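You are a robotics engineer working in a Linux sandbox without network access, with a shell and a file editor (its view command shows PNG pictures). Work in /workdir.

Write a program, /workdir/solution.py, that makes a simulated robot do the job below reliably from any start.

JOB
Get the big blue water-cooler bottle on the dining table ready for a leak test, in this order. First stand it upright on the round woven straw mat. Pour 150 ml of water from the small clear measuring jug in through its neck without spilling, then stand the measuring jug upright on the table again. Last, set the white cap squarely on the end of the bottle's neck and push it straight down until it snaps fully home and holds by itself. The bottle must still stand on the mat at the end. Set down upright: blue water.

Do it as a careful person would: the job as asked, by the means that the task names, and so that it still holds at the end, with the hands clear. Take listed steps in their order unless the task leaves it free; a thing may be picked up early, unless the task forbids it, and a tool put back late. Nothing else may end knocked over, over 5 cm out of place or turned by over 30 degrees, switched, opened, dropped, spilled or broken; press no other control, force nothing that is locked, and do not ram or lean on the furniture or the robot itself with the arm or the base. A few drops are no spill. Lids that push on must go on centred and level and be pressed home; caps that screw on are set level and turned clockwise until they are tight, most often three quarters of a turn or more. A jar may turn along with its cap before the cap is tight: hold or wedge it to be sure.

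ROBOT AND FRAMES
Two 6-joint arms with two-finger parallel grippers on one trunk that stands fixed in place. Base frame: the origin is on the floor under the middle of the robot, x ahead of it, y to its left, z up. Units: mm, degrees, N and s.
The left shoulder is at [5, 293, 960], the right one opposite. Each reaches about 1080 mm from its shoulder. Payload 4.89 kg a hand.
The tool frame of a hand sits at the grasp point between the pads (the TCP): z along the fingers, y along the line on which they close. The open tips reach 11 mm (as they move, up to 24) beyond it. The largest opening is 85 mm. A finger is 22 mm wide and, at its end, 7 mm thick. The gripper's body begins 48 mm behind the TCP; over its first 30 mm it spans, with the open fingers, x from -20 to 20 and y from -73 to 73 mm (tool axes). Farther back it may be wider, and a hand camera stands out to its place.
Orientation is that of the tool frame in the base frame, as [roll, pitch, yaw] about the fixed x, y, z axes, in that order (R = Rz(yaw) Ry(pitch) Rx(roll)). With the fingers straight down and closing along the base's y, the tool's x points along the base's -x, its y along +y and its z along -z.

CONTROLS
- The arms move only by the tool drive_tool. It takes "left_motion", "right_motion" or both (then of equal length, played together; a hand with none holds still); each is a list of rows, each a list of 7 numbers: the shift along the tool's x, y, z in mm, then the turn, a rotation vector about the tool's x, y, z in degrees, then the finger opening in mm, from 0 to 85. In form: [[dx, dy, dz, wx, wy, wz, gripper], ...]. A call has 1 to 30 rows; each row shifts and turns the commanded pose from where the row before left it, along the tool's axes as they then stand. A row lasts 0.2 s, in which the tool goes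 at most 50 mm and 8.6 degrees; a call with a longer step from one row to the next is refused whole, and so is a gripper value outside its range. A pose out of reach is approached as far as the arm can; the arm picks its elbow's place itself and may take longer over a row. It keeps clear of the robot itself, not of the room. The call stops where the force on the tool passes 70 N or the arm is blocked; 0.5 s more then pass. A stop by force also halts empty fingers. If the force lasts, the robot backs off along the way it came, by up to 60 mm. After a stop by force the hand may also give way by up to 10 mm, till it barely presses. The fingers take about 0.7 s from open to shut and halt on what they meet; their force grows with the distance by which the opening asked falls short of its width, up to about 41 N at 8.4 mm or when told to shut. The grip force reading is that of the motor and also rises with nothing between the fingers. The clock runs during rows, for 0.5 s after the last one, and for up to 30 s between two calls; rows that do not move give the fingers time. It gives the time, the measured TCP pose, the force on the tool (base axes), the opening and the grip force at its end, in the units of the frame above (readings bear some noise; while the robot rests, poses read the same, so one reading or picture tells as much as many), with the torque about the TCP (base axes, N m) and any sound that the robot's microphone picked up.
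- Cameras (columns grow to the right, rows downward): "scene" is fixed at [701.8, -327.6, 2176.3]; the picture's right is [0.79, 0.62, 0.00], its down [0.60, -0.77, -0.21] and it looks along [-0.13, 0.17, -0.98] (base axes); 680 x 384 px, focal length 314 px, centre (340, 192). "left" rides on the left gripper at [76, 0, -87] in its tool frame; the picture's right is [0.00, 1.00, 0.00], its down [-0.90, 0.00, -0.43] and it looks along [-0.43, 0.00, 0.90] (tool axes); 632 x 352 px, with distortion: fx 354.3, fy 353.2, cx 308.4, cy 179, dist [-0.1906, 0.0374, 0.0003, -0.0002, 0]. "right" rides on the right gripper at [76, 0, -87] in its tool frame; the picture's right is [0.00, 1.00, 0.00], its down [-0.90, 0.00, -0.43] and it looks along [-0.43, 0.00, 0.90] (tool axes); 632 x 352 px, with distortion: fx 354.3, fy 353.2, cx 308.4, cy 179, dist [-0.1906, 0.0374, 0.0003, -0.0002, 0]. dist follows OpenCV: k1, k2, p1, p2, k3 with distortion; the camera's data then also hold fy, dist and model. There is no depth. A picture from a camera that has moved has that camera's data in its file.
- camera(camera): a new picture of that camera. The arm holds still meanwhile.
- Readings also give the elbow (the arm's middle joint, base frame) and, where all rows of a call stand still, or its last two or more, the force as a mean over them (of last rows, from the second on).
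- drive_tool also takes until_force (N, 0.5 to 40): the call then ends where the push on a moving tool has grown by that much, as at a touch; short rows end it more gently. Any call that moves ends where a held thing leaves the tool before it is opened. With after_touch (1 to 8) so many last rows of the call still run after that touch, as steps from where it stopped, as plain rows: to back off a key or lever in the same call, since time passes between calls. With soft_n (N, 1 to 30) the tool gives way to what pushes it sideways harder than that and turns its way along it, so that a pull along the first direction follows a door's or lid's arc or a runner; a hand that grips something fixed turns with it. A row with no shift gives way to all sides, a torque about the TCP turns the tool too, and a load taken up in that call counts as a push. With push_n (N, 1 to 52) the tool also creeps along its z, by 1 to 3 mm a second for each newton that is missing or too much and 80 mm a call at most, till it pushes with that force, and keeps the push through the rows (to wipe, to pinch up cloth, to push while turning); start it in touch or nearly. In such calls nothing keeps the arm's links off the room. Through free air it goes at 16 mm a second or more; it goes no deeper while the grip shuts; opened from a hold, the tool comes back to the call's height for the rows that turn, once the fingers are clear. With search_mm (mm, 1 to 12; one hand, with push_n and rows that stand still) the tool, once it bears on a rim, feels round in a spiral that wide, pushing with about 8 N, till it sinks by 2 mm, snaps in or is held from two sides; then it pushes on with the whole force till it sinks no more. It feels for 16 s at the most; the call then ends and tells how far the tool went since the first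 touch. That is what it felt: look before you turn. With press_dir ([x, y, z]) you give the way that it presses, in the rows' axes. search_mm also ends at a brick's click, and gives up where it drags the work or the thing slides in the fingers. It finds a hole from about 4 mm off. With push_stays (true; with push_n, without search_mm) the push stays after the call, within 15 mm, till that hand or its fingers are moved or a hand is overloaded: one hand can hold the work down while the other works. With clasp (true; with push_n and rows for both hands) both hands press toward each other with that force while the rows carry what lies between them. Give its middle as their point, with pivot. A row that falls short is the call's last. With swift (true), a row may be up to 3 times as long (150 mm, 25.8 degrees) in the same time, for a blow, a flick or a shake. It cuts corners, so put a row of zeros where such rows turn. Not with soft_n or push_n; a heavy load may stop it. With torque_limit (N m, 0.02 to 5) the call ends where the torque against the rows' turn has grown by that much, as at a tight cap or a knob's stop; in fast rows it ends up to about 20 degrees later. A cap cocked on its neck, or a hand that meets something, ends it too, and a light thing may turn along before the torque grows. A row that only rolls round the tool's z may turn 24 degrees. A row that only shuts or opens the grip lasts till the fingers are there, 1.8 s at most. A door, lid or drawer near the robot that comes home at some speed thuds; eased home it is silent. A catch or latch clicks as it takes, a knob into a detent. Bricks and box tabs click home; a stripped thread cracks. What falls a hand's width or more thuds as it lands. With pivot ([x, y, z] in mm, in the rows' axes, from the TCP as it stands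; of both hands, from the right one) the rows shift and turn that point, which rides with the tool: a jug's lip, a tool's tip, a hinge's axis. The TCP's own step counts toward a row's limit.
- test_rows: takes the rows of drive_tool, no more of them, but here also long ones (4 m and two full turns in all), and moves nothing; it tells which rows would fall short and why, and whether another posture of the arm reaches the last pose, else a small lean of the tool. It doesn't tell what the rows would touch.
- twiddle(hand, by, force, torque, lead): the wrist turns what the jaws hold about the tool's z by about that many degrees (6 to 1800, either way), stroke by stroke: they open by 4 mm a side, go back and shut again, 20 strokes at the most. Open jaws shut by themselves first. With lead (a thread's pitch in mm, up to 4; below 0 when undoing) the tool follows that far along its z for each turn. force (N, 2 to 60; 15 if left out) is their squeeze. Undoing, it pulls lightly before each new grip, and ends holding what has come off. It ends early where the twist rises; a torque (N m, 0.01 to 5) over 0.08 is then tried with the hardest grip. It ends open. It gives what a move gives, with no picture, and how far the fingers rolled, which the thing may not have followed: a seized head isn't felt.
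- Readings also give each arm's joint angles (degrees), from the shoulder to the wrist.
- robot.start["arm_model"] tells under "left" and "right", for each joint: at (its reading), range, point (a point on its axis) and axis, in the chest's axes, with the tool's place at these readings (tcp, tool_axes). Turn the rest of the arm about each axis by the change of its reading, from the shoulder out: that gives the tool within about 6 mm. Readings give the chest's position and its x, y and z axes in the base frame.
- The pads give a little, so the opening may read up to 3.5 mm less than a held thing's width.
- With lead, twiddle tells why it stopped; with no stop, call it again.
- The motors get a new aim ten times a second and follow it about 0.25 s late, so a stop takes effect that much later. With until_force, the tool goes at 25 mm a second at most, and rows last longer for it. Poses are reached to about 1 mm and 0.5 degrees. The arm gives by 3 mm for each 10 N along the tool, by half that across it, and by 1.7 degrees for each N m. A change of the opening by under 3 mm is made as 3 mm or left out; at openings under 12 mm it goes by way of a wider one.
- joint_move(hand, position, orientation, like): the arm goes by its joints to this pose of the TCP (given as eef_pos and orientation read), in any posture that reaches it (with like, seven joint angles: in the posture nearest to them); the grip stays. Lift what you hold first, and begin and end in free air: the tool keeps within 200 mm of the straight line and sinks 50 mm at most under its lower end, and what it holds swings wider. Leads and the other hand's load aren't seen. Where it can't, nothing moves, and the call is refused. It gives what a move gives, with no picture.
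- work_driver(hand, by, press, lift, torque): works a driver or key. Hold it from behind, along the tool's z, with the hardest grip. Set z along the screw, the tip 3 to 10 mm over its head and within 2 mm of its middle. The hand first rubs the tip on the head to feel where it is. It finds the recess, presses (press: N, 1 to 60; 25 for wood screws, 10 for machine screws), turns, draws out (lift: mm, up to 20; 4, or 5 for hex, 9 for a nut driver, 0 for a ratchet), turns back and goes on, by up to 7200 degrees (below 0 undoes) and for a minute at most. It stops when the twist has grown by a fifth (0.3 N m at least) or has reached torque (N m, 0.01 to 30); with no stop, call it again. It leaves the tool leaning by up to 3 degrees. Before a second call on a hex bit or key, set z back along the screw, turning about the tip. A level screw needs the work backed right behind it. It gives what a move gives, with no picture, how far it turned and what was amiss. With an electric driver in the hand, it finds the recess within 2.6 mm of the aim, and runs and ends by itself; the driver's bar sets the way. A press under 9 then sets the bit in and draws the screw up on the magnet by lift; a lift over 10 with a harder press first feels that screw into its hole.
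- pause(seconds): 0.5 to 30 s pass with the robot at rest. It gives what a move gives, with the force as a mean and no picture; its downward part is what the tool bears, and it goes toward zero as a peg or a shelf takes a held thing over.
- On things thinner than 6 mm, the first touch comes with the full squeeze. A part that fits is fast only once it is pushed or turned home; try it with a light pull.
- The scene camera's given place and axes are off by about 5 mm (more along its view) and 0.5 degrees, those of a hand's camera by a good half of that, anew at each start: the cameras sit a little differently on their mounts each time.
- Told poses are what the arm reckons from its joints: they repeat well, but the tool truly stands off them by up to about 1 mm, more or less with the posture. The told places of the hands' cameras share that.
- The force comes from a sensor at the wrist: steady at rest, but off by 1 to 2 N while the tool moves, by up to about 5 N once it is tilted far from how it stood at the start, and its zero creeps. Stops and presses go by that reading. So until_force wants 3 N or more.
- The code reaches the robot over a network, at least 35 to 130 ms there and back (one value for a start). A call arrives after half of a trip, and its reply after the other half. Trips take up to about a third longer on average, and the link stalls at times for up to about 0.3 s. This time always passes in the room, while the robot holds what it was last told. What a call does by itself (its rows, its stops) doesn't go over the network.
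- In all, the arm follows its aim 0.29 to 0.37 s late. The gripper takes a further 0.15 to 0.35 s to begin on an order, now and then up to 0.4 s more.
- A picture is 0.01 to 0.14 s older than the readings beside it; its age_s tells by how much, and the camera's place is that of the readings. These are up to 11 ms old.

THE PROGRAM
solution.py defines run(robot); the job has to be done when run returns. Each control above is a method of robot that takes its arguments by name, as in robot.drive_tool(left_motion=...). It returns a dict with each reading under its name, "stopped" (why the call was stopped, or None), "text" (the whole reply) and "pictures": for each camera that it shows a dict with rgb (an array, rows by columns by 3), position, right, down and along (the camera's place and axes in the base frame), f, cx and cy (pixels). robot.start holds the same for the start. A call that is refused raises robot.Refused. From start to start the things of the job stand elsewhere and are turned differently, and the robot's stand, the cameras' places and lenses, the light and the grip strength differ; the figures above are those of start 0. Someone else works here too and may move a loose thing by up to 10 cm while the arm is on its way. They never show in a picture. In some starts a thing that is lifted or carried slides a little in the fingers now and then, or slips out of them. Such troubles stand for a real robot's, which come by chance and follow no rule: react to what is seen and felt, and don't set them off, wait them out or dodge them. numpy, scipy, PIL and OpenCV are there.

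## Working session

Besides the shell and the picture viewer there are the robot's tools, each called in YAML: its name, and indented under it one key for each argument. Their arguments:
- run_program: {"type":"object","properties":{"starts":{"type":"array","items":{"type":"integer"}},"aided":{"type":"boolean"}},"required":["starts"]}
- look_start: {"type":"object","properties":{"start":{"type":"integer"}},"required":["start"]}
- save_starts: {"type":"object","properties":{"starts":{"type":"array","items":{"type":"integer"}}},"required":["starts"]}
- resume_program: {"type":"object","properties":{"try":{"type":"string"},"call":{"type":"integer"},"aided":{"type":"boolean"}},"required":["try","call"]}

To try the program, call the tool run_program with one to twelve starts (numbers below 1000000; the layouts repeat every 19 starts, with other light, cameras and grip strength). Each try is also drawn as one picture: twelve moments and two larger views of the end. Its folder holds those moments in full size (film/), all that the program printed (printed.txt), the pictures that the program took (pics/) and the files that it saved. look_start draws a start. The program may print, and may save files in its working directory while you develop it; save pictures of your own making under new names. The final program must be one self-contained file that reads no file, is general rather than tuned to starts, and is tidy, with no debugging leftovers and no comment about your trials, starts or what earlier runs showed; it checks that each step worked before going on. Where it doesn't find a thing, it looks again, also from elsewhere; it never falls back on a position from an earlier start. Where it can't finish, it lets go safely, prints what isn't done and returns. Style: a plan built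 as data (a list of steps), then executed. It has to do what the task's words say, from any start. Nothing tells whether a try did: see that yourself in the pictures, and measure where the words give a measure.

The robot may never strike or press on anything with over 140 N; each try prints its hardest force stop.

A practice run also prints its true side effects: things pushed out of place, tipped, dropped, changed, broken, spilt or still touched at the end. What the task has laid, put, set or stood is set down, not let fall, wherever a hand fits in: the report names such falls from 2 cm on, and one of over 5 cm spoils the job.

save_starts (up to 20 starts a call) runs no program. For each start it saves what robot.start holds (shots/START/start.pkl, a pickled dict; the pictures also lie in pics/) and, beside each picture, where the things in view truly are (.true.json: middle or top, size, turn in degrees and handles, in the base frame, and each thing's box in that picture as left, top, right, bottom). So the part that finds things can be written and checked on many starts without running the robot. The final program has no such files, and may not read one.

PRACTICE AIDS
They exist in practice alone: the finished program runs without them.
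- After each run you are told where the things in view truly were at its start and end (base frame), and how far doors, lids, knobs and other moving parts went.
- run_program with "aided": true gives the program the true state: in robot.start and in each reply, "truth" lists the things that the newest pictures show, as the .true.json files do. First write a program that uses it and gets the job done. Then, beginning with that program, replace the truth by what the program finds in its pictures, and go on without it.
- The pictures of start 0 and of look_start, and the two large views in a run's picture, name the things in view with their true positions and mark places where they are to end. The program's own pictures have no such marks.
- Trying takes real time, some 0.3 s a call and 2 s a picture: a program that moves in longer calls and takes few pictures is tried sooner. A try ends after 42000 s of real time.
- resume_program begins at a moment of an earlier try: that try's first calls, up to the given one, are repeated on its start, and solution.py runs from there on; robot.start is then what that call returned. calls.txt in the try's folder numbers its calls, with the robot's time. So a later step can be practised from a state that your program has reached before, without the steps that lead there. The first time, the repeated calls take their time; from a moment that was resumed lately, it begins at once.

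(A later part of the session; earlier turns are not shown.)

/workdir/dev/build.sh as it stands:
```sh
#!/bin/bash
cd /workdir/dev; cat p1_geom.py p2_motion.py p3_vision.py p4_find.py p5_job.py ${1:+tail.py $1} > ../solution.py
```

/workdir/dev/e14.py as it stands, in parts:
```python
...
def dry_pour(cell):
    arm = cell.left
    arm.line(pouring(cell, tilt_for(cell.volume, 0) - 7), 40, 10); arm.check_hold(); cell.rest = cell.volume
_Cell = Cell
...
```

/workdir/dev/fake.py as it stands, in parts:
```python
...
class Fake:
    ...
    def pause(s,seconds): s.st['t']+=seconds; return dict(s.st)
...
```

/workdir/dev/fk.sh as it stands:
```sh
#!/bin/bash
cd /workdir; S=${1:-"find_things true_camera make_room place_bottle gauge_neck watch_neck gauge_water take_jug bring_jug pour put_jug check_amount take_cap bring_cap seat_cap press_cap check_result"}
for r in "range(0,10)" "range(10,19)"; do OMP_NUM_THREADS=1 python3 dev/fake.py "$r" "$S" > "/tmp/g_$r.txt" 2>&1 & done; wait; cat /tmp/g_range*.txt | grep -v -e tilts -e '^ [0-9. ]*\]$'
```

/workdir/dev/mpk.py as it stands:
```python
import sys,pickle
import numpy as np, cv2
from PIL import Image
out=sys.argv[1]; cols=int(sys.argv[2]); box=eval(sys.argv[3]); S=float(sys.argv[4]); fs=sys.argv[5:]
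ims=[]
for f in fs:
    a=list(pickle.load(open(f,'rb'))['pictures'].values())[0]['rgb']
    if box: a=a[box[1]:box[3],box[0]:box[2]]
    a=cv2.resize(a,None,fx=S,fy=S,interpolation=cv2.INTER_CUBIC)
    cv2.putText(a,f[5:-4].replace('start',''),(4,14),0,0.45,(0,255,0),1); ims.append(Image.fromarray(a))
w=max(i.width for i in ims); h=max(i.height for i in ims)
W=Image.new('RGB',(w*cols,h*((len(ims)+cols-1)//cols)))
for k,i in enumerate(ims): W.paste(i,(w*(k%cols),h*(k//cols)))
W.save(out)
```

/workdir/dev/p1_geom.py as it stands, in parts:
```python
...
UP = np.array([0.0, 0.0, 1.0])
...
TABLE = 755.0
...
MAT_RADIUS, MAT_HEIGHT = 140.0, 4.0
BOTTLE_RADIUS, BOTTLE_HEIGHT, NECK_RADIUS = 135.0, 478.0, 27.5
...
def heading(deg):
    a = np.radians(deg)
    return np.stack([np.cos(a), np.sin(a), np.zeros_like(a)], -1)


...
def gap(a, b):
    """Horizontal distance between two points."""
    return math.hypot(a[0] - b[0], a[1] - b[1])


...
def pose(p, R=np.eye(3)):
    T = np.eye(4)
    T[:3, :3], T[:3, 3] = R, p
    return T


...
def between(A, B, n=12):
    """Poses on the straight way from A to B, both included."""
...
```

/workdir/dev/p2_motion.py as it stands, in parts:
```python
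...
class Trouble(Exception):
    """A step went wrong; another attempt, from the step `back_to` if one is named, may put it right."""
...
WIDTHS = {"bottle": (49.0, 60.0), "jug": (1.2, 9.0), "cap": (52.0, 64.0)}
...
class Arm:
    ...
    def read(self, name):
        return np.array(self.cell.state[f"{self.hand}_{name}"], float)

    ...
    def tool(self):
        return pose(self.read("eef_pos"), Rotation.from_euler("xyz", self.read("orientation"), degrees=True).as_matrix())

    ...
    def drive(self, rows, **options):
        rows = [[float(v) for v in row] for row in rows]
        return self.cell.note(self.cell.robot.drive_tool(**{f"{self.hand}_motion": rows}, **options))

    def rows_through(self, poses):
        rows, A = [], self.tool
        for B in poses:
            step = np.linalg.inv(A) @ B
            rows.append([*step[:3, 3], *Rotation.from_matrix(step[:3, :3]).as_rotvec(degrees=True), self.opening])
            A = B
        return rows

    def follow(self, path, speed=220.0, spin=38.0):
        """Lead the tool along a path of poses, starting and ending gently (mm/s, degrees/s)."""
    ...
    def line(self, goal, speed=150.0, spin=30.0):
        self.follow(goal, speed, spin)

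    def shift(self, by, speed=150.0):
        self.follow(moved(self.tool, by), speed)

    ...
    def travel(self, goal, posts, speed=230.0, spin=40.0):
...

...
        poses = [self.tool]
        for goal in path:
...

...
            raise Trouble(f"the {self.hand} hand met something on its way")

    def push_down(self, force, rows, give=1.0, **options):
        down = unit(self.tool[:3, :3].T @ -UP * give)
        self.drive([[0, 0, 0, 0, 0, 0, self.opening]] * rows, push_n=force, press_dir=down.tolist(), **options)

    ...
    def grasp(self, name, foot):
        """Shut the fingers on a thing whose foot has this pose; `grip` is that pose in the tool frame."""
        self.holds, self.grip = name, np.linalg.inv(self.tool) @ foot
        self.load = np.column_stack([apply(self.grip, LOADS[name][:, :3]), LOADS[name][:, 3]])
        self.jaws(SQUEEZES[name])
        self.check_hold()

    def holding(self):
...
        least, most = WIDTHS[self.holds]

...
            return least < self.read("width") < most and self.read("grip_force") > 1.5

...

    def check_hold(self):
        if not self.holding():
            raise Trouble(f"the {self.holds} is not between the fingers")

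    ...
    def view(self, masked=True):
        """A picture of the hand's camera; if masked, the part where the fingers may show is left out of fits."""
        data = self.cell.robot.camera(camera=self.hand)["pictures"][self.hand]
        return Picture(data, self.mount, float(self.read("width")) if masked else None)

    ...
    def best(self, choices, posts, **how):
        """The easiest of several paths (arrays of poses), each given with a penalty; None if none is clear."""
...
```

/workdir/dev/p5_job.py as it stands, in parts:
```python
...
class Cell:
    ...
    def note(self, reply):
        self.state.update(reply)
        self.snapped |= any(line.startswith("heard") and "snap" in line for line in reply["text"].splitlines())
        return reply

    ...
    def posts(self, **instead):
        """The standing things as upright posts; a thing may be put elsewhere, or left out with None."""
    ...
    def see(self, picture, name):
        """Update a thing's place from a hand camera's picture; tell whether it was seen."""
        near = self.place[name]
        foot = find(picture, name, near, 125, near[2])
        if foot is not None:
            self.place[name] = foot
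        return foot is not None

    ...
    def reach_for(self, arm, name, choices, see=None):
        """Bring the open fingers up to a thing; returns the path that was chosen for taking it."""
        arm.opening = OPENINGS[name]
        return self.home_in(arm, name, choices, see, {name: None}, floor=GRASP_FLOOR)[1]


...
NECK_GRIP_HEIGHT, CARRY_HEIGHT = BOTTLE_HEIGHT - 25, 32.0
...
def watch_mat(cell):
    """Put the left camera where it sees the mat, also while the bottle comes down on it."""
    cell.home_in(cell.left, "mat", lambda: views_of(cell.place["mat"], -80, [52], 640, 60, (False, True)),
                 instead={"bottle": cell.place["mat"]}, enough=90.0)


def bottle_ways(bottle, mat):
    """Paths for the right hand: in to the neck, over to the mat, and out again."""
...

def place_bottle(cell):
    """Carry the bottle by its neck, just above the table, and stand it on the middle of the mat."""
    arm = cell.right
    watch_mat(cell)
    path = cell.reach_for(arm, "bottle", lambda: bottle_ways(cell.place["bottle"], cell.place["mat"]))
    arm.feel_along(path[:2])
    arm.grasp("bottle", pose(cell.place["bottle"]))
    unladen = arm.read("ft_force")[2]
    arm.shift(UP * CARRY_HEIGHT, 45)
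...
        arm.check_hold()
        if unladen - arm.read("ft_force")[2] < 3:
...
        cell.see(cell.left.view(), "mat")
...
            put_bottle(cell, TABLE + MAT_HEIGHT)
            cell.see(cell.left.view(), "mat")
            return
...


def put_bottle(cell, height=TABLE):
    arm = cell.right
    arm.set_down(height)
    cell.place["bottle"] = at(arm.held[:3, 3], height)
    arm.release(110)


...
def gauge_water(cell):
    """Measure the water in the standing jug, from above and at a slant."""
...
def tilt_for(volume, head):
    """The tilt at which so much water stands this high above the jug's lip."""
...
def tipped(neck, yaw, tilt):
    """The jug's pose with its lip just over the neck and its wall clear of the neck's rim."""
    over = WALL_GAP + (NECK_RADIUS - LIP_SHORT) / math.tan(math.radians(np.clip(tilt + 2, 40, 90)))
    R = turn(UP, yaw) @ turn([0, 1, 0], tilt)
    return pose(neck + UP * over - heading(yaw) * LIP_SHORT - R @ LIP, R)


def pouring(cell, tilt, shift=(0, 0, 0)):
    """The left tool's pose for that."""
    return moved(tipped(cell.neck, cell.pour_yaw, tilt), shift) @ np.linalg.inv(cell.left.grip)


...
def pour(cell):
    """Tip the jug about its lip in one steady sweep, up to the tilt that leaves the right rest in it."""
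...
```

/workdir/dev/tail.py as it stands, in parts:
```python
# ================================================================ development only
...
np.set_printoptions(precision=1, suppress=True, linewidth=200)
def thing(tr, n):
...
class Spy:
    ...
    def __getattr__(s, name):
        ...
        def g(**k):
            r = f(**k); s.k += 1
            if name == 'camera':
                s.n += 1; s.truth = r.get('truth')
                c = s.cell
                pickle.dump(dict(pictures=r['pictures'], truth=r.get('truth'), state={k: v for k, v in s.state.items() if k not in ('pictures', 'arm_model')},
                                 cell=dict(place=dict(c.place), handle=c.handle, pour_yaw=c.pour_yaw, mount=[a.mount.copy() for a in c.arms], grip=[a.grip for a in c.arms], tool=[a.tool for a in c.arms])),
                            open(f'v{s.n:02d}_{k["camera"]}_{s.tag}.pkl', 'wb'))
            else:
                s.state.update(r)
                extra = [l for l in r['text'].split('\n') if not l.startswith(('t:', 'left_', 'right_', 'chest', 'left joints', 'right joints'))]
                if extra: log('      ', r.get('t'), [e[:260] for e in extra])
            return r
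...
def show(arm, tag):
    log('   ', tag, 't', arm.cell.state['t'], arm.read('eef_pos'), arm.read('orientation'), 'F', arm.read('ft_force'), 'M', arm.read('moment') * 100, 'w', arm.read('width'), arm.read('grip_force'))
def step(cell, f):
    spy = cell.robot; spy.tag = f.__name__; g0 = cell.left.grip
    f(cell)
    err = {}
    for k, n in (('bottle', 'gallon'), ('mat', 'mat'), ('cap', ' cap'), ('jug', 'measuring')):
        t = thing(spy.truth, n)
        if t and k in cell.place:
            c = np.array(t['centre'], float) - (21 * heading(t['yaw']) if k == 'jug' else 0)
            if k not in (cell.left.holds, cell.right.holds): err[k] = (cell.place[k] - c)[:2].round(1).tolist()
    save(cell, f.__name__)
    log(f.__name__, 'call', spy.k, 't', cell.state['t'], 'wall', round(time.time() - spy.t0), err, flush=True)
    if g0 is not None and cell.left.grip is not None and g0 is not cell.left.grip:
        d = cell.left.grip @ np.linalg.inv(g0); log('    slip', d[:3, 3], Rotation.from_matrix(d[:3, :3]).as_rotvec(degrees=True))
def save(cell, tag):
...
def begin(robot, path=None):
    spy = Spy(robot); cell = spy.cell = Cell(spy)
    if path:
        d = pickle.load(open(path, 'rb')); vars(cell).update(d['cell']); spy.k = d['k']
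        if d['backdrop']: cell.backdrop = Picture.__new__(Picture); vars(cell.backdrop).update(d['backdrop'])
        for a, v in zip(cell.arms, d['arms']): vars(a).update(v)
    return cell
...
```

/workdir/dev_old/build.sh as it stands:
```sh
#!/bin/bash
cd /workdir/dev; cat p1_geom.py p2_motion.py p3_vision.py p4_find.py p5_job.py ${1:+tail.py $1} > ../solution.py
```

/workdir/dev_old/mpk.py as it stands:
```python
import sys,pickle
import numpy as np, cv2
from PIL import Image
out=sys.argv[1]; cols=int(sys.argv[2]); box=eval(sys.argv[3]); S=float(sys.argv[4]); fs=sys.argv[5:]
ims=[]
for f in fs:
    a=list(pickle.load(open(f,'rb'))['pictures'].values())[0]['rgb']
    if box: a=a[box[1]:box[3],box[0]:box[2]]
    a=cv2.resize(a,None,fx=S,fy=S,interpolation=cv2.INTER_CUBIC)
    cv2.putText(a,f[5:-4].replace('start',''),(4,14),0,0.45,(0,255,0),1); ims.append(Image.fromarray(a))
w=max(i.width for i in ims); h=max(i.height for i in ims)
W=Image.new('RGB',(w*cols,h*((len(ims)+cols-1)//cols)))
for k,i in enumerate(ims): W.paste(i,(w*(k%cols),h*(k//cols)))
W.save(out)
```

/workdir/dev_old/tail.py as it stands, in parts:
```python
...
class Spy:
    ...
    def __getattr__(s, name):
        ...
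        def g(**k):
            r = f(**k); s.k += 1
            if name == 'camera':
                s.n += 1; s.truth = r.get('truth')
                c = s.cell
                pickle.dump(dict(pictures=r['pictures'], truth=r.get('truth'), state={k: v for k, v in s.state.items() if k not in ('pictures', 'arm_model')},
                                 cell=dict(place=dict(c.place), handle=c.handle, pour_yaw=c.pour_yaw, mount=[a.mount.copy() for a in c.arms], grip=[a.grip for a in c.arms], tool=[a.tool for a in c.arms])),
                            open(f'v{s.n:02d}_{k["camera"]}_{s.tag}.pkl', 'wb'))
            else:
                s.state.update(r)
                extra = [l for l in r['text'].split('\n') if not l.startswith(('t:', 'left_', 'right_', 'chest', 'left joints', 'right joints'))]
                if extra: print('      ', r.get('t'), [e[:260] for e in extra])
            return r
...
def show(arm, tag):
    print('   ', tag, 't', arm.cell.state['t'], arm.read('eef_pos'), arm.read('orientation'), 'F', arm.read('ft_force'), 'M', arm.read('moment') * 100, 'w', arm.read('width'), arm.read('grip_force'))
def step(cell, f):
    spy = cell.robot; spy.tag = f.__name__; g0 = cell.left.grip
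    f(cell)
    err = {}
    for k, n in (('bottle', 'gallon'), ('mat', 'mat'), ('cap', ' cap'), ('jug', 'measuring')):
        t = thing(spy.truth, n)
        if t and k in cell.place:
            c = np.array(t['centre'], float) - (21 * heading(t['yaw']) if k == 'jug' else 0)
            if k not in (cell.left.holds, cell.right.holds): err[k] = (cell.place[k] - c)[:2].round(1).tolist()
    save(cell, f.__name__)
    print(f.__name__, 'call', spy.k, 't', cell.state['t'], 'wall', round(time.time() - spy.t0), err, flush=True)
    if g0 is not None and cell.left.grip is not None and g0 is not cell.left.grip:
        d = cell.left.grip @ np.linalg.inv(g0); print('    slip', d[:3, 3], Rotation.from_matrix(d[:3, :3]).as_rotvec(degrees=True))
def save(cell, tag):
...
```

```bash
cd /workdir/dev; python3 - <<'E'
s=open('p2_motion.py').read()
old=s[s.index("    def feel_along("):s.index("    def push_down(")]
new='''    def creep(self, path, force):
        """Lead the tool slowly along a path of poses; tell whether a change of force stopped it."""
        poses = [self.tool]
        for goal in path:
            steps = 1 + int(np.linalg.norm((goal - poses[-1])[:3, 3]) / 12)
            poses += list(between(poses[-1], goal, min(steps, 30 // len(path)))[1:])
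        return bool(self.drive(self.rows_through(poses[1:]), until_force=force)["stopped"])

    def feel_along(self, path):
        """Bring the open fingers round a thing; it is trouble if they meet anything."""
        start = self.tool
        if self.creep(path, 9.0):
            self.line(start, 60)
            raise Trouble(f"the {self.hand} hand met something on its way")

'''
s=s.replace(old,new)
old=s[s.index("    def holding("):s.index("    def check_hold(")]
new='''    def holding(self):
        """Whether the fingers still grip the thing; they need a moment to settle after it has slid."""
        least, most = WIDTHS[self.holds]

        def gripped():
            return least < self.read("width") < most and self.read("grip_force") > 1.5

        if not gripped():
            self.cell.note(self.cell.robot.pause(seconds=1.0))
        return gripped()

'''
s=s.replace(old,new)
open('p2_motion.py','w').write(s)

s=open('p5_job.py').read()
old=s[s.index("def place_bottle("):s.index("def put_bottle(")]
new='''def place_bottle(cell):
    """Carry the bottle by its neck, just above the table, and stand it on the middle of the mat."""
    arm = cell.right
    watch_mat(cell)
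    path = cell.reach_for(arm, "bottle", lambda: bottle_ways(cell.place["bottle"], cell.place["mat"]))
    arm.feel_along(path[:2])
    arm.grasp("bottle", pose(cell.place["bottle"]))
    unladen = arm.read("ft_force")[2]
    arm.shift(UP * CARRY_HEIGHT, 45)
    for _ in range(7):
        arm.check_hold()
        if unladen - arm.read("ft_force")[2] < 3:
            raise Trouble("the bottle does not hang in the fingers")
        cell.see(cell.left.view(), "mat")
        if gap(arm.tool[:3, 3], cell.place["mat"]) < 6:
            put_bottle(cell, TABLE + MAT_HEIGHT)
            cell.see(cell.left.view(), "mat")
            return
        arm.creep([pose(cell.place["mat"] + UP * (NECK_GRIP_HEIGHT + CARRY_HEIGHT), path[-1, :3, :3])], 5.0)
    raise Trouble("something is in the bottle's way", make_room)


'''
s=s.replace(old,new)
open('p5_job.py','w').write(s)
E
cat > e16.py <<'E'
def spill_test(cell):
    L = cell.left; real = cell.place['bottle']; posts = cell.posts(); jug = cell.place['jug']
    ready = min(tilt_for(cell.volume, 0) - 9, 58); ways = []
    for yaw, out in itertools.product(range(0, 360, 20), (110, 170)):
        foot = jug + heading(yaw) * out + UP * (260 - BOTTLE_HEIGHT)
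        if gap(foot, real) < 330 or gap(foot, cell.place['cap']) < 130: continue
        ways.append((np.array([tipped(foot + UP * BOTTLE_HEIGHT, yaw, t) @ np.linalg.inv(L.grip) for t in (0, 20, 40, 60, 80, 92)]), 0, foot, yaw))
    way = L.best([w[:2] for w in ways], posts)
    _, _, foot, yaw = next(w for w in ways if w[0] is way)
    L.travel(way[0], posts, 150, 30)
    cell.place['bottle'], cell.pour_yaw = foot, yaw
    L.follow([pouring(cell, t) for t in np.linspace(0, ready, 8)], 120, 18)
    pour(cell)
    L.follow([pouring(cell, t) for t in np.linspace(60, 0, 8)], 200, 35)
    cell.place['bottle'] = real
def run(robot):
    cell = begin(robot); cell.robot.quiet = True
    for f in (find_things, true_camera, gauge_water): step(cell, f)
    v0 = cell.volume
    for f in (take_jug, spill_test, put_jug): step(cell, f)
    try: gauge_water(cell); print('GAUGED', round(v0, 1), round(v0 - cell.volume, 1))
    except Trouble as e: print('GAUGED', round(v0, 1), e)
E
python3 - <<'E'
s=open('/workdir/dev/tail.py').read()
s=s.replace("import pickle, time\n","import pickle, time, builtins\nLOG = open('log.txt', 'w', buffering=1)\ndef log(*a, **k): builtins.print(*a, file=LOG)\ndef print(*a, **k): log(*a); builtins.print(*a)\n")
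s=s.replace("if extra: print(","if extra: log(").replace("    print('   ', tag, 't'","    log('   ', tag, 't'").replace("    print(f.__name__, 'call'","    log(f.__name__, 'call'").replace("print('    slip'","log('    slip'")
open('/workdir/dev/tail.py','w').write(s)
s=open('/workdir/dev/e14.py').read()
s=s.replace("print(","log(")
open('/workdir/dev/e14.py','w').write(s)
E
sed -i 's/s.st\[h+._ft_force.\]=\[0,0,0\]; /s.st[h+"_ft_force"]=[0,0,0]; /' fake.py; ./build.sh; ./fk.sh | cut -c1-170 | head -8; ./build.sh e16.py; grep -h -E "bring_jug call|pour call|return_jug call" ../runs/012_start*/printed.txt | cut -c1-50
```

```text
 0 0 20 27 71 88 93 109 121 131 139 155 158 175 180 189 204 204 | room (-4, 'put_jug:left') ease (22, 'true_camera') pics 25 cpu 1 {} [595. 107.]
 1 0 19 27 72 85 91 101 113 123 131 147 151 162 166 176 191 191 | room (-4, 'put_jug:left') ease (5, 'true_camera') pics 25 cpu 1 {} [543. 124.]
 2 0 20 27 64 77 82 92 105 115 123 138 142 154 158 168 182 183 | room (-4, 'put_jug:left') ease (14, 'place_bottle') pics 25 cpu 1 {} [541.  72.]
 3 0 19 56 99 116 122 135 148 158 166 182 188 200 204 214 229 229 | room (-4, 'put_jug:left') ease (20, 'place_bottle') pics 27 cpu 1 {} [641. 235.]
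 4 0 19 28 66 80 85 95 108 117 125 141 145 157 162 171 186 186 | room (-4, 'put_jug:left') ease (21, 'place_bottle') pics 25 cpu 1 {} [575. 194.]
 5 0 19 27 67 80 86 97 111 121 129 145 148 164 168 178 192 193 | room (-4, 'put_jug:left') ease (6, 'true_camera') pics 25 cpu 1 {} [559. 181.]
 6 0 20 33 74 85 90 102 115 125 133 150 154 171 176 186 199 200 | room (-4, 'put_jug:left') ease (22, 'true_camera') pics 25 cpu 1 {} [766.  38.]
 7 0 20 27 70 86 92 104 117 127 135 150 156 168 172 182 196 197 | room (-4, 'put_jug:left') ease (19, 'true_camera') pics 25 cpu 1 {} [552.  26.]
bring_jug call 59 t 150.9 wall 264 {'bottle': [1.0
return_jug call 65 t 168.1 wall 365 {'bottle': [1.
bring_jug call 60 t 152.9 wall 273 {'bottle': [2.2
return_jug call 66 t 169.7 wall 371 {'bottle': [2.
bring_jug call 48 t 118.9 wall 216 {'bottle': [2.0
return_jug call 54 t 135.9 wall 324 {'bottle': [2.
```

```bash
cd /workdir; cut -c1-120 runs/016_start7/printed.txt | grep -E "call|pour" | head -20; for n in 0 3 7 18; do grep -h -E "spill_test call|take_jug call|put_jug call" runs/017_start$n/printed.txt | cut -c1-40 | tr '\n' '|'; echo; done; for n in 0 1 2 3 7 18; do grep -h -E "spill_test call|take_jug call|put_jug call" runs/018_start$n/printed.txt | cut -c1-40 | tr '\n' '|'; echo; done
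```

```text
pour_test call 56 t 134.6 wall 2240 {'bottle': [2.0, 0.9], 'mat': [0.7, -0.3]}
return_jug call 62 t 150.8 wall 5557 {'bottle': [2.0, 0.9], 'mat': [0.7, -0.3], 'jug': [-106.9, 429.9]}




take_jug call 18 t 48.0 wall 101 {'bottl|spill_test call 29 t 73.0 wall 909 {'bot|put_jug call 35 t 84.8 wall 943 {'bottle|
take_jug call 18 t 48.2 wall 103 {'bottl|spill_test call 29 t 72.4 wall 857 {'bot|put_jug call 34 t 84.1 wall 1044 {'bottl|
take_jug call 23 t 61.1 wall 121 {'bottl|spill_test call 34 t 87.6 wall 975 {'bot|put_jug call 39 t 99.3 wall 1011 {'bottl|
take_jug call 17 t 43.5 wall 93 {'bottle|spill_test call 28 t 68.2 wall 961 {'bot|put_jug call 34 t 79.8 wall 996 {'bottle|
take_jug call 17 t 43.2 wall 93 {'bottle|spill_test call 28 t 66.0 wall 868 {'bot|put_jug call 33 t 77.1 wall 903 {'bottle|
take_jug call 17 t 45.4 wall 95 {'bottle|spill_test call 28 t 69.1 wall 891 {'bot|put_jug call 33 t 80.7 wall 927 {'bottle|
```

run_program:
  starts: [0,1,3,6,9,14]
  aided: true

```text
start 0: the program ran to its end; ended at 95 s after 33 calls; force stops 0; side effects: spilled 151 ml or g; something was spilt; picture: runs/021_start0/film.png
truly, at the start (base frame, mm): five-gallon water jug middle [666.0, -368.0, 994.0], turned -11.0 degrees; woven place mat middle [595.0, 107.0, 757.0], turned -166.0 degrees; measuring jug middle [739.0, 501.0, 818.0], turned 59.0 degrees; dining table top [650.0, 50.0, 755.0], turned 90.0 degrees
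truly, at the end (base frame, mm): five-gallon water jug middle [666.0, -368.0, 994.0], turned -11.0 degrees; woven place mat middle [595.0, 107.0, 757.0], turned -166.0 degrees; measuring jug middle [740.0, 503.0, 818.0], turned 56.0 degrees; dining table top [650.0, 50.0, 755.0], turned 90.0 degrees; water jug cap middle [850.0, 200.0, 771.0], turned 90.0 degrees; white napkin middle [1048.0, 350.0, 756.0], its own corners [[1191.0, 180.0, 757.0], [1216.0, 482.0, 756.0], [913.0, 512.0, 758.0], [893.0, 214.0, 755.0]], 100% lying open
GAUGED 209.8 148.6

start 1: the program ran to its end; ended at 87 s after 32 calls; force stops 0; side effects: spilled 154 ml or g; something was spilt; picture: runs/021_start1/film.png
truly, at the start (base frame, mm): five-gallon water jug middle [624.0, -378.0, 994.0], turned -91.0 degrees; woven place mat middle [543.0, 124.0, 757.0], turned 121.0 degrees; measuring jug middle [713.0, 481.0, 818.0], turned 114.0 degrees; dining table top [650.0, 0.0, 755.0], turned 90.0 degrees
truly, at the end (base frame, mm): five-gallon water jug middle [624.0, -378.0, 994.0], turned -91.0 degrees; woven place mat middle [543.0, 124.0, 757.0], turned 121.0 degrees; measuring jug middle [714.0, 481.0, 818.0], turned 118.0 degrees; dining table top [650.0, 0.0, 755.0], turned 90.0 degrees; water jug cap middle [850.0, 150.0, 771.0], turned 90.0 degrees; white napkin middle [1048.0, 300.0, 756.0], its own corners [[1191.0, 130.0, 757.0], [1216.0, 432.0, 756.0], [913.0, 462.0, 758.0], [893.0, 164.0, 755.0]], 100% lying open
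GAUGED 193.5 143.9

start 3: the program ran to its end; ended at 84 s after 31 calls; force stops 0; side effects: spilled 158 ml or g; something was spilt; picture: runs/021_start3/film.png
truly, at the start (base frame, mm): five-gallon water jug middle [664.0, -179.0, 994.0], turned -104.0 degrees; woven place mat middle [641.0, 235.0, 757.0], turned 76.0 degrees; measuring jug middle [535.0, 507.0, 818.0], turned -118.0 degrees; dining table top [650.0, 50.0, 755.0], turned 90.0 degrees
truly, at the end (base frame, mm): five-gallon water jug middle [664.0, -179.0, 994.0], turned -104.0 degrees; woven place mat middle [641.0, 235.0, 757.0], turned 76.0 degrees; measuring jug middle [533.0, 507.0, 818.0], turned -116.0 degrees; dining table top [650.0, 50.0, 755.0], turned 90.0 degrees
GAUGED 246.0 152.0

start 6: the program ran to its end; ended at 85 s after 31 calls; force stops 0; side effects: spilled 151 ml or g; something was spilt; picture: runs/021_start6/film.png
truly, at the start (base frame, mm): five-gallon water jug middle [568.0, -312.0, 994.0], turned 95.0 degrees; woven place mat middle [766.0, 38.0, 757.0], turned -27.0 degrees; measuring jug middle [535.0, 363.0, 818.0], turned 128.0 degrees; dining table top [650.0, 100.0, 755.0], turned 90.0 degrees
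truly, at the end (base frame, mm): five-gallon water jug middle [568.0, -312.0, 994.0], turned 95.0 degrees; woven place mat middle [766.0, 38.0, 757.0], turned -27.0 degrees; measuring jug middle [537.0, 365.0, 818.0], turned 132.0 degrees; dining table top [650.0, 100.0, 755.0], turned 90.0 degrees; water jug cap middle [850.0, 250.0, 771.0], turned 90.0 degrees; white napkin middle [1048.0, 400.0, 756.0], its own corners [[1191.0, 231.0, 757.0], [1216.0, 533.0, 756.0], [913.0, 563.0, 758.0], [893.0, 264.0, 755.0]], 100% lying open
GAUGED 242.4 145.5

start 9: the program ran to its end; ended at 85 s after 32 calls; force stops 0; side effects: spilled 150 ml or g; something was spilt; picture: runs/021_start9/film.png
truly, at the start (base frame, mm): five-gallon water jug middle [640.0, -276.0, 994.0], turned 51.0 degrees; woven place mat middle [566.0, 123.0, 757.0], turned 10.0 degrees; measuring jug middle [577.0, 513.0, 818.0], turned -82.0 degrees; dining table top [650.0, 100.0, 755.0], turned 90.0 degrees
truly, at the end (base frame, mm): five-gallon water jug middle [640.0, -276.0, 994.0], turned 51.0 degrees; woven place mat middle [566.0, 123.0, 757.0], turned 10.0 degrees; measuring jug middle [578.0, 515.0, 818.0], turned -87.0 degrees; dining table top [650.0, 100.0, 755.0], turned 90.0 degrees
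GAUGED 237.7 147.7

start 14: the program ran to its end; ended at 86 s after 31 calls; force stops 0; side effects: spilled 143 ml or g; spilled 7 ml, which were soaked up; something was spilt; picture: runs/021_start14/film.png
truly, at the start (base frame, mm): five-gallon water jug middle [581.0, -278.0, 994.0], turned 119.0 degrees; woven place mat middle [553.0, 145.0, 757.0], turned 112.0 degrees; measuring jug middle [788.0, 480.0, 818.0], turned 166.0 degrees; dining table top [650.0, 50.0, 755.0], turned 90.0 degrees
truly, at the end (base frame, mm): five-gallon water jug middle [581.0, -278.0, 994.0], turned 119.0 degrees; woven place mat middle [553.0, 145.0, 757.0], turned 112.0 degrees; measuring jug middle [788.0, 483.0, 818.0], turned 170.0 degrees; dining table top [650.0, 50.0, 755.0], turned 90.0 degrees; white napkin middle [1048.0, 350.0, 755.0], its own corners [[1191.0, 181.0, 757.0], [1216.0, 483.0, 756.0], [913.0, 513.0, 756.0], [891.0, 211.0, 756.0]], 100% lying open; water jug cap middle [850.0, 200.0, 771.0], turned 90.0 degrees
GAUGED 197.3 149.6
```

```bash
cd /workdir; for n in 0 1 3 6 9 14; do grep -h -E "spill_test call|take_jug call|put_jug call" runs/021_start$n/log.txt | cut -c1-40 | tr '\n' '|'; echo; done; cd dev; python3 - <<'E'
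s=open('e14.py').read()
s=s.replace("arm.line(pouring(cell, tilt_for(cell.volume, 0) - 7), 40, 10); arm.check_hold(); cell.rest = cell.volume","cell.rest = cell.volume")
open('e14.py','w').write(s)
E
./build.sh e14.py
```

```text
take_jug call 18 t 47.4 wall 92 {'bottle|spill_test call 23 t 68.3 wall 545 {'bot|put_jug call 28 t 80.4 wall 576 {'bottle|
take_jug call 18 t 47.7 wall 93 {'bottle|spill_test call 23 t 67.5 wall 523 {'bot|put_jug call 28 t 78.8 wall 556 {'bottle|
take_jug call 17 t 42.8 wall 84 {'bottle|spill_test call 22 t 63.4 wall 559 {'bot|put_jug call 27 t 75.5 wall 590 {'bottle|
take_jug call 17 t 43.2 wall 82 {'bottle|spill_test call 22 t 62.9 wall 541 {'bot|put_jug call 27 t 74.1 wall 572 {'bottle|
take_jug call 17 t 44.0 wall 85 {'bottle|spill_test call 22 t 64.0 wall 532 {'bot|put_jug call 28 t 76.3 wall 567 {'bottle|
take_jug call 17 t 42.8 wall 84 {'bottle|spill_test call 22 t 64.5 wall 547 {'bot|put_jug call 27 t 77.0 wall 583 {'bottle|
```

run_program:
  starts: [21,23,24,26,27,29,31,32,37,25,33,22]
  aided: true

```text
start 21: the program ran to its end; ended at 187 s after 76 calls; force stops 0; side effects: none; picture: runs/022_start21/film.png
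truly, at the start (base frame, mm): five-gallon water jug middle [555.0, -233.0, 994.0], turned 92.0 degrees; woven place mat middle [541.0, 72.0, 757.0], turned -36.0 degrees; measuring jug middle [522.0, 363.0, 818.0], turned 49.0 degrees; dining table top [650.0, 100.0, 755.0], turned 90.0 degrees
truly, at the end (base frame, mm): five-gallon water jug middle [545.0, 70.0, 998.0], turned 93.0 degrees; woven place mat middle [541.0, 72.0, 757.0], turned -36.0 degrees; measuring jug middle [523.0, 364.0, 818.0], turned 47.0 degrees; dining table top [650.0, 100.0, 755.0], turned 90.0 degrees; water jug cap middle [545.0, 70.0, 1224.0], turned 76.0 degrees
About 152 ml have been poured.
The bottle stands on the mat, filled and capped.

start 23: the program ran to its end; ended at 208 s after 76 calls; force stops 0; side effects: none; picture: runs/022_start23/film.png
truly, at the start (base frame, mm): five-gallon water jug middle [544.0, -150.0, 994.0], turned 172.0 degrees; woven place mat middle [575.0, 194.0, 757.0], turned -23.0 degrees; measuring jug middle [487.0, 460.0, 818.0], turned -137.0 degrees; dining table top [650.0, 50.0, 755.0], turned 90.0 degrees
truly, at the end (base frame, mm): five-gallon water jug middle [575.0, 192.0, 998.0], turned 173.0 degrees; woven place mat middle [575.0, 194.0, 757.0], turned -23.0 degrees; measuring jug middle [489.0, 459.0, 818.0], turned -138.0 degrees; dining table top [650.0, 50.0, 755.0], turned 90.0 degrees; water jug cap middle [575.0, 192.0, 1224.0], turned 90.0 degrees
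About 150 ml have been poured.
The bottle stands on the mat, filled and capped.

start 24: the program ran to its end; ended at 221 s after 82 calls; force stops 0; side effects: none; picture: runs/022_start24/film.png
truly, at the start (base frame, mm): five-gallon water jug middle [657.0, -197.0, 994.0], turned -18.0 degrees; woven place mat middle [559.0, 181.0, 757.0], turned -142.0 degrees; measuring jug middle [735.0, 410.0, 818.0], turned -5.0 degrees; dining table top [650.0, 50.0, 755.0], turned 90.0 degrees
truly, at the end (base frame, mm): five-gallon water jug middle [560.0, 182.0, 998.0], turned -17.0 degrees; woven place mat middle [559.0, 181.0, 757.0], turned -142.0 degrees; measuring jug middle [734.0, 412.0, 818.0], turned -8.0 degrees; dining table top [650.0, 50.0, 755.0], turned 90.0 degrees; water jug cap middle [560.0, 182.0, 1224.0], turned 90.0 degrees
About 150 ml have been poured.
The bottle stands on the mat, filled and capped.

start 26: the program ran to its end; ended at 201 s after 78 calls; force stops 0; side effects: none; picture: runs/022_start26/film.png
truly, at the start (base frame, mm): five-gallon water jug middle [736.0, -382.0, 994.0], turned -92.0 degrees; woven place mat middle [552.0, 26.0, 757.0], turned 155.0 degrees; measuring jug middle [499.0, 394.0, 818.0], turned -127.0 degrees; dining table top [650.0, 50.0, 755.0], turned 90.0 degrees
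truly, at the end (base frame, mm): five-gallon water jug middle [552.0, 25.0, 998.0], turned -92.0 degrees; woven place mat middle [552.0, 26.0, 757.0], turned 155.0 degrees; measuring jug middle [502.0, 390.0, 818.0], turned -129.0 degrees; dining table top [650.0, 50.0, 755.0], turned 90.0 degrees; water jug cap middle [552.0, 25.0, 1224.0], turned 76.0 degrees
About 151 ml have been poured.
The bottle stands on the mat, filled and capped.

start 27: the program ran to its end; ended at 176 s after 63 calls; force stops 0; side effects: none; picture: runs/022_start27/film.png
truly, at the start (base frame, mm): five-gallon water jug middle [701.0, -328.0, 994.0], turned 4.0 degrees; woven place mat middle [572.0, 167.0, 757.0], turned 36.0 degrees; measuring jug middle [474.0, 538.0, 818.0], turned 99.0 degrees; dining table top [650.0, 0.0, 755.0], turned 90.0 degrees
truly, at the end (base frame, mm): five-gallon water jug middle [570.0, 167.0, 998.0], turned 5.0 degrees; woven place mat middle [572.0, 167.0, 757.0], turned 36.0 degrees; measuring jug middle [474.0, 538.0, 818.0], turned 99.0 degrees; dining table top [650.0, 0.0, 755.0], turned 90.0 degrees
Could not take the jug: the jug's handle is not where it was seen.
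Could not take the jug: the jug's handle is not where it was seen.
Could not take the jug: the jug's handle is not where it was seen.
Could not take the jug: the jug's handle is not where it was seen.
Could not take the jug: the jug's handle is not where it was seen.
Not done: take the jug; bring the jug to the neck; pour 150 ml into the bottle; stand the jug on the table; check the amount poured; take the cap; bring the cap to the neck; set the cap on the neck; press the cap home; check the capped bottle.

start 29: the program ran to its end; ended at 236 s after 91 calls; force stops 0; side effects: none; picture: runs/022_start29/film.png
truly, at the start (base frame, mm): five-gallon water jug middle [668.0, -297.0, 994.0], turned 64.0 degrees; woven place mat middle [541.0, 53.0, 757.0], turned -106.0 degrees; measuring jug middle [812.0, 549.0, 818.0], turned -22.0 degrees; dining table top [650.0, 50.0, 755.0], turned 90.0 degrees
truly, at the end (base frame, mm): five-gallon water jug middle [547.0, 56.0, 998.0], turned 61.0 degrees; woven place mat middle [541.0, 53.0, 757.0], turned -106.0 degrees; measuring jug middle [814.0, 545.0, 818.0], turned -14.0 degrees; dining table top [650.0, 50.0, 755.0], turned 90.0 degrees; water jug cap middle [547.0, 56.0, 1224.0], turned 71.0 degrees
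Could not take the jug: the left arm was stopped: stopped in row 8 (left hand): the held thing left the tool; the commanded pose is now the measured one.
About 153 ml have been poured.
The bottle stands on the mat, filled and capped.

start 31: the program ran to its end; ended at 212 s after 84 calls; force stops 0; side effects: none; picture: runs/022_start31/film.png
truly, at the start (base frame, mm): five-gallon water jug middle [721.0, -367.0, 994.0], turned 85.0 degrees; woven place mat middle [551.0, 124.0, 757.0], turned 102.0 degrees; measuring jug middle [756.0, 503.0, 818.0], turned 133.0 degrees; dining table top [650.0, 50.0, 755.0], turned 90.0 degrees
truly, at the end (base frame, mm): five-gallon water jug middle [554.0, 129.0, 998.0], turned 85.0 degrees; woven place mat middle [551.0, 124.0, 757.0], turned 102.0 degrees; measuring jug middle [758.0, 507.0, 818.0], turned 137.0 degrees; dining table top [650.0, 50.0, 755.0], turned 90.0 degrees; water jug cap middle [554.0, 129.0, 1224.0], turned 90.0 degrees
About 153 ml have been poured.
The bottle stands on the mat, filled and capped.

start 32: the program ran to its end; ended at 232 s after 91 calls; force stops 0; side effects: none; picture: runs/022_start32/film.png
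truly, at the start (base frame, mm): five-gallon water jug middle [678.0, -230.0, 994.0], turned -154.0 degrees; woven place mat middle [542.0, 144.0, 757.0], turned -24.0 degrees; measuring jug middle [774.0, 431.0, 818.0], turned -167.0 degrees; dining table top [650.0, 50.0, 755.0], turned 90.0 degrees
truly, at the end (base frame, mm): five-gallon water jug middle [545.0, 150.0, 998.0], turned -153.0 degrees; woven place mat middle [542.0, 144.0, 757.0], turned -24.0 degrees; measuring jug middle [774.0, 433.0, 818.0], turned -169.0 degrees; dining table top [650.0, 50.0, 755.0], turned 90.0 degrees; water jug cap middle [545.0, 150.0, 1224.0], turned 91.0 degrees
About 151 ml have been poured.
Could not take the cap: the left arm was stopped: stopped in row 8 (left hand): the held thing left the tool; the commanded pose is now the measured one.
The bottle stands on the mat, filled and capped.

start 37: the program ran to its end; ended at 228 s after 89 calls; force stops 0; side effects: none; picture: runs/022_start37/film.png
truly, at the start (base frame, mm): five-gallon water jug middle [640.0, -108.0, 994.0], turned 9.0 degrees; woven place mat middle [596.0, 287.0, 757.0], turned 13.0 degrees; measuring jug middle [568.0, 529.0, 818.0], turned -34.0 degrees; dining table top [700.0, 50.0, 755.0], turned 90.0 degrees
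truly, at the end (base frame, mm): five-gallon water jug middle [595.0, 290.0, 998.0], turned 9.0 degrees; woven place mat middle [596.0, 287.0, 757.0], turned 13.0 degrees; measuring jug middle [573.0, 530.0, 818.0], turned -35.0 degrees; dining table top [700.0, 50.0, 755.0], turned 90.0 degrees; water jug cap middle [595.0, 290.0, 1224.0], turned 77.0 degrees
About 150 ml have been poured.
The bottle stands on the mat, filled and capped.

start 25: the program ran to its end; ended at 197 s after 77 calls; force stops 0; side effects: none; picture: runs/022_start25/film.png
truly, at the start (base frame, mm): five-gallon water jug middle [568.0, -312.0, 994.0], turned 94.0 degrees; woven place mat middle [766.0, 38.0, 757.0], turned -27.0 degrees; measuring jug middle [535.0, 363.0, 818.0], turned 128.0 degrees; dining table top [650.0, 100.0, 755.0], turned 90.0 degrees
truly, at the end (base frame, mm): five-gallon water jug middle [764.0, 37.0, 998.0], turned 95.0 degrees; woven place mat middle [766.0, 38.0, 757.0], turned -27.0 degrees; measuring jug middle [538.0, 364.0, 818.0], turned 132.0 degrees; dining table top [650.0, 100.0, 755.0], turned 90.0 degrees; water jug cap middle [764.0, 37.0, 1224.0], turned 91.0 degrees
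About 151 ml have been poured.
The bottle stands on the mat, filled and capped.

start 33: the program ran to its end; ended at 214 s after 85 calls; force stops 0; side effects: none; picture: runs/022_start33/film.png
truly, at the start (base frame, mm): five-gallon water jug middle [581.0, -278.0, 994.0], turned 119.0 degrees; woven place mat middle [553.0, 145.0, 757.0], turned 112.0 degrees; measuring jug middle [788.0, 480.0, 818.0], turned 166.0 degrees; dining table top [650.0, 50.0, 755.0], turned 90.0 degrees
truly, at the end (base frame, mm): five-gallon water jug middle [551.0, 151.0, 998.0], turned 119.0 degrees; woven place mat middle [553.0, 145.0, 757.0], turned 112.0 degrees; measuring jug middle [787.0, 476.0, 818.0], turned 167.0 degrees; dining table top [650.0, 50.0, 755.0], turned 90.0 degrees; water jug cap middle [551.0, 151.0, 1224.0], turned 90.0 degrees
About 151 ml have been poured.
Could not take the cap: the left arm was stopped: stopped in row 6 (left hand): the held thing left the tool; the commanded pose is now the measured one.
The bottle stands on the mat, filled and capped.

start 22: the program ran to its end; ended at 254 s after 90 calls; force stops 0; side effects: none; picture: runs/022_start22/film.png
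truly, at the start (base frame, mm): five-gallon water jug middle [664.0, -179.0, 994.0], turned -104.0 degrees; woven place mat middle [641.0, 235.0, 757.0], turned 76.0 degrees; measuring jug middle [535.0, 507.0, 818.0], turned -118.0 degrees; dining table top [650.0, 50.0, 755.0], turned 90.0 degrees
truly, at the end (base frame, mm): five-gallon water jug middle [641.0, 235.0, 998.0], turned -103.0 degrees; woven place mat middle [641.0, 235.0, 757.0], turned 76.0 degrees; measuring jug middle [536.0, 504.0, 818.0], turned -121.0 degrees; dining table top [650.0, 50.0, 755.0], turned 90.0 degrees; water jug cap middle [641.0, 235.0, 1224.0], turned 90.0 degrees
About 149 ml have been poured.
The bottle stands on the mat, filled and capped.
```

```bash
cd /workdir; ls runs/022_start27 | grep -E "^v" | tr '\n' ' '; python3 dev/mpk.py /tmp/m.png 2 None 1.2 $(ls runs/022_start27/v*left_gauge_water.pkl | head -2) $(ls runs/022_start27/v*take_jug.pkl | head -2); for n in 21 23 24 26 29 31 32 37 25 33 22; do echo "== $n $(grep -E 'first touch|heard|motion \(9, 14, 12|motion \(6' runs/022_start$n/log.txt | sed -E 's/array//g; s/cpu.*//; s/, .stopped.*//; s/ +/ /g' | tr '\n' '|' | cut -c1-330)"; done; grep -E "call [0-9]+ t" runs/022_start24/log.txt | cut -c1-45 | tr '\n' '|'
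```

```text
v01_scene_find_things.pkl v02_left_true_camera.pkl v03_left_true_camera.pkl v04_left_true_camera.pkl v05_left_make_room.pkl v06_left_make_room.pkl v07_left_place_bottle.pkl v08_right_place_bottle.pkl v09_left_place_bottle.pkl v10_left_place_bottle.pkl v11_left_place_bottle.pkl v12_left_gauge_neck.pkl v13_left_gauge_neck.pkl v14_right_watch_neck.pkl v15_left_gauge_water.pkl v16_left_gauge_water.pkl v17_left_take_jug.pkl v18_left_gauge_water.pkl v19_left_gauge_water.pkl v20_left_take_jug.pkl v21_left_gauge_water.pkl v22_left_gauge_water.pkl v23_left_take_jug.pkl v24_left_gauge_water.pkl v25_left_gauge_water.pkl v26_left_take_jug.pkl v27_left_gauge_water.pkl v28_left_gauge_water.pkl v29_left_take_jug.pkl == 21  motion (6, 17, 4) (([ 1.1, -0.8, 3.5]), ([-1.1, -1.5, 0. ])) | motion (9, 14, 12) (([ 2. , -1.4, 1.9]), ([0.6, 0.2, 0. ])) | 172.1 ['the left tool went since the first touch: [1.3, -0.9, -26.8]'| 184.2 ['heard: snap']|
== 23  motion (6, 17, 4) (([ 5.4, -2.4, -0.1]), ([0.2, 0.4, 0. ])) | motion (9, 14, 12) (([ 1.7, -0.7, -0.6]), ([-0., 0., -0.])) | 190.9 ['the left tool went since the first touch: [-5.6, 0.4, 1.0]']| 204.6 ['heard: snap']|
== 24  motion (6, 17, 4) (([ 1.3, -0.6, -0.4]), ([-0., -0., -0.])) | motion (9, 14, 12) (([ 0.5, -0.3, -0.7]), ([-0.5, 0. , 0. ])) | 204.5 ['the left tool went since the first touch: [-5.4, 0.8, 0.7]']| 218.0 ['heard: snap']|
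== 26  motion (6, 17, 4) (([-2.3, 1.9, -0.4]), ([-1.6, -2. , 0. ])) | motion (9, 14, 12) (([ 0.5, -0.4, -1.5]), ([-0.2, -0.1, -0. ])) | 184.9 ['the left tool went since the first touch: [-0.2, -0.7, -27.3]'| 197.8 ['heard: snap']|
== 29  motion (6, 17, 4) (([-0.5, 0.3, 2.6]), ([-0.8, -1.1, -0. ])) | motion (9, 14, 12) (([ 1.8, -1.3, 0.8]), ([1.3, 0.8, 0. ])) | 219.6 ['the left tool went since the first touch: [1.2, 5.7, 0.4]']| 233.3 ['heard: snap']|
== 31  motion (6, 17, 4) (([ 0. , -0. , 1.3]), ([-0.8, -1.3, -0. ])) | motion (9, 14, 12) (([ 1.2, -0.7, -0.4]), ([ 0.1, -0. , 0. ])) | 196.4 ['the left tool went since the first touch: [0.4, -0.5, -21.7]'| 208.6 ['heard: snap']|
== 32  motion (6, 17, 4) (([ 2.6, -1.4, -0.5]), ([ 1.2, 2.2, -0. ])) | motion (9, 14, 12) (([ 0.2, -0.1, 0.4]), ([0.5, 0. , 0. ])) | 199.7 ['the left tool went since the first touch: [0.7, 1.1, -10.0]'| motion (9, 14, 12) (([-0.1, 0.1, 1.8]), ([-9.1, -0.1, -0.1])) | 216.9 ['the left tool went since the first touch: [1.3, -4.7, -27.1]'
== 37  motion (6, 17, 4) (([-0.9, 0.2, 1. ]), ([-0.4, -1.5, 0. ])) | motion (9, 14, 12) (([ 0.3, -0.1, -2.4]), ([0.1, 0. , 0. ])) | 212.2 ['the left tool went since the first touch: [-0.7, -2.1, -27.6]'| 225.1 ['heard: snap']|
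== 25  motion (6, 17, 4) (([ 2.1, -1.1, 1.2]), ([-0.8, -1.4, -0. ])) | motion (9, 14, 12) (([ 2.7, -1.5, 0.4]), ([0.6, 0.4, 0. ])) | 182.6 ['the left tool went since the first touch: [1.5, -0.8, -27.2]'| 194.1 ['heard: snap']|
== 33  motion (6, 17, 4) (([-2.4, 1.3, 1. ]), ([-0.4, -0.7, 0. ])) | motion (9, 14, 12) (([-0.6, 0.4, 1.3]), ([1.4, 0. , 0. ])) | 197.7 ['the left tool went since the first touch: [0.7, -0.3, -27.3]'| 210.6 ['heard: snap']|
== 22  motion (6, 17, 4) (([ 1. , -0.3, 1.9]), ([-0.6, -2. , 0. ])) | motion (9, 14, 12) (([ 1.6, -0.5, -0.1]), ([ 0., 0., -0.])) | 236.7 ['the left tool went since the first touch: [0.2, 5.6, 0.7]']| 251.0 ['heard: snap']|
find_things call 1 t 0.0 wall 4 {'bottle': [3|true_camera call 8 t 20.9 wall 43 {'bottle': |make_room call 12 t 29.5 wall 60 {'bottle': [|place_bottle call 26 t 71.3 wall 152 {'bottle|gauge_neck call 31 t 85.2 wall 177 {'bottle':|watch_neck call 33 t 91.0 wall 188 {'bottle':|gauge_water call 37 t 101.9 wall 208 {'bottle|take_jug call 48 t 130.1 wall 264 {'bottle': |bring_jug call 52 t 139.9 wall 419 {'bottle':|pour call 52 t 139.9 wall 419 {'bottle': [0.2|put_jug call 58 t 156.2 wall 705 {'bottle': [|check_amount call 62 t 163.4 wall 718 {'bottl|take_cap call 67 t 175.8 wall 742 {'bottle': |bring_cap call 68 t 180.2 wall 751 {'bottle':|seat_cap call 75 t 209.1 wall 844 {'bottle': |press_cap call 81 t 220.9 wall 872 {'bottle':|check_result call 82 t 220.9 wall 873 {'bottl|
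```

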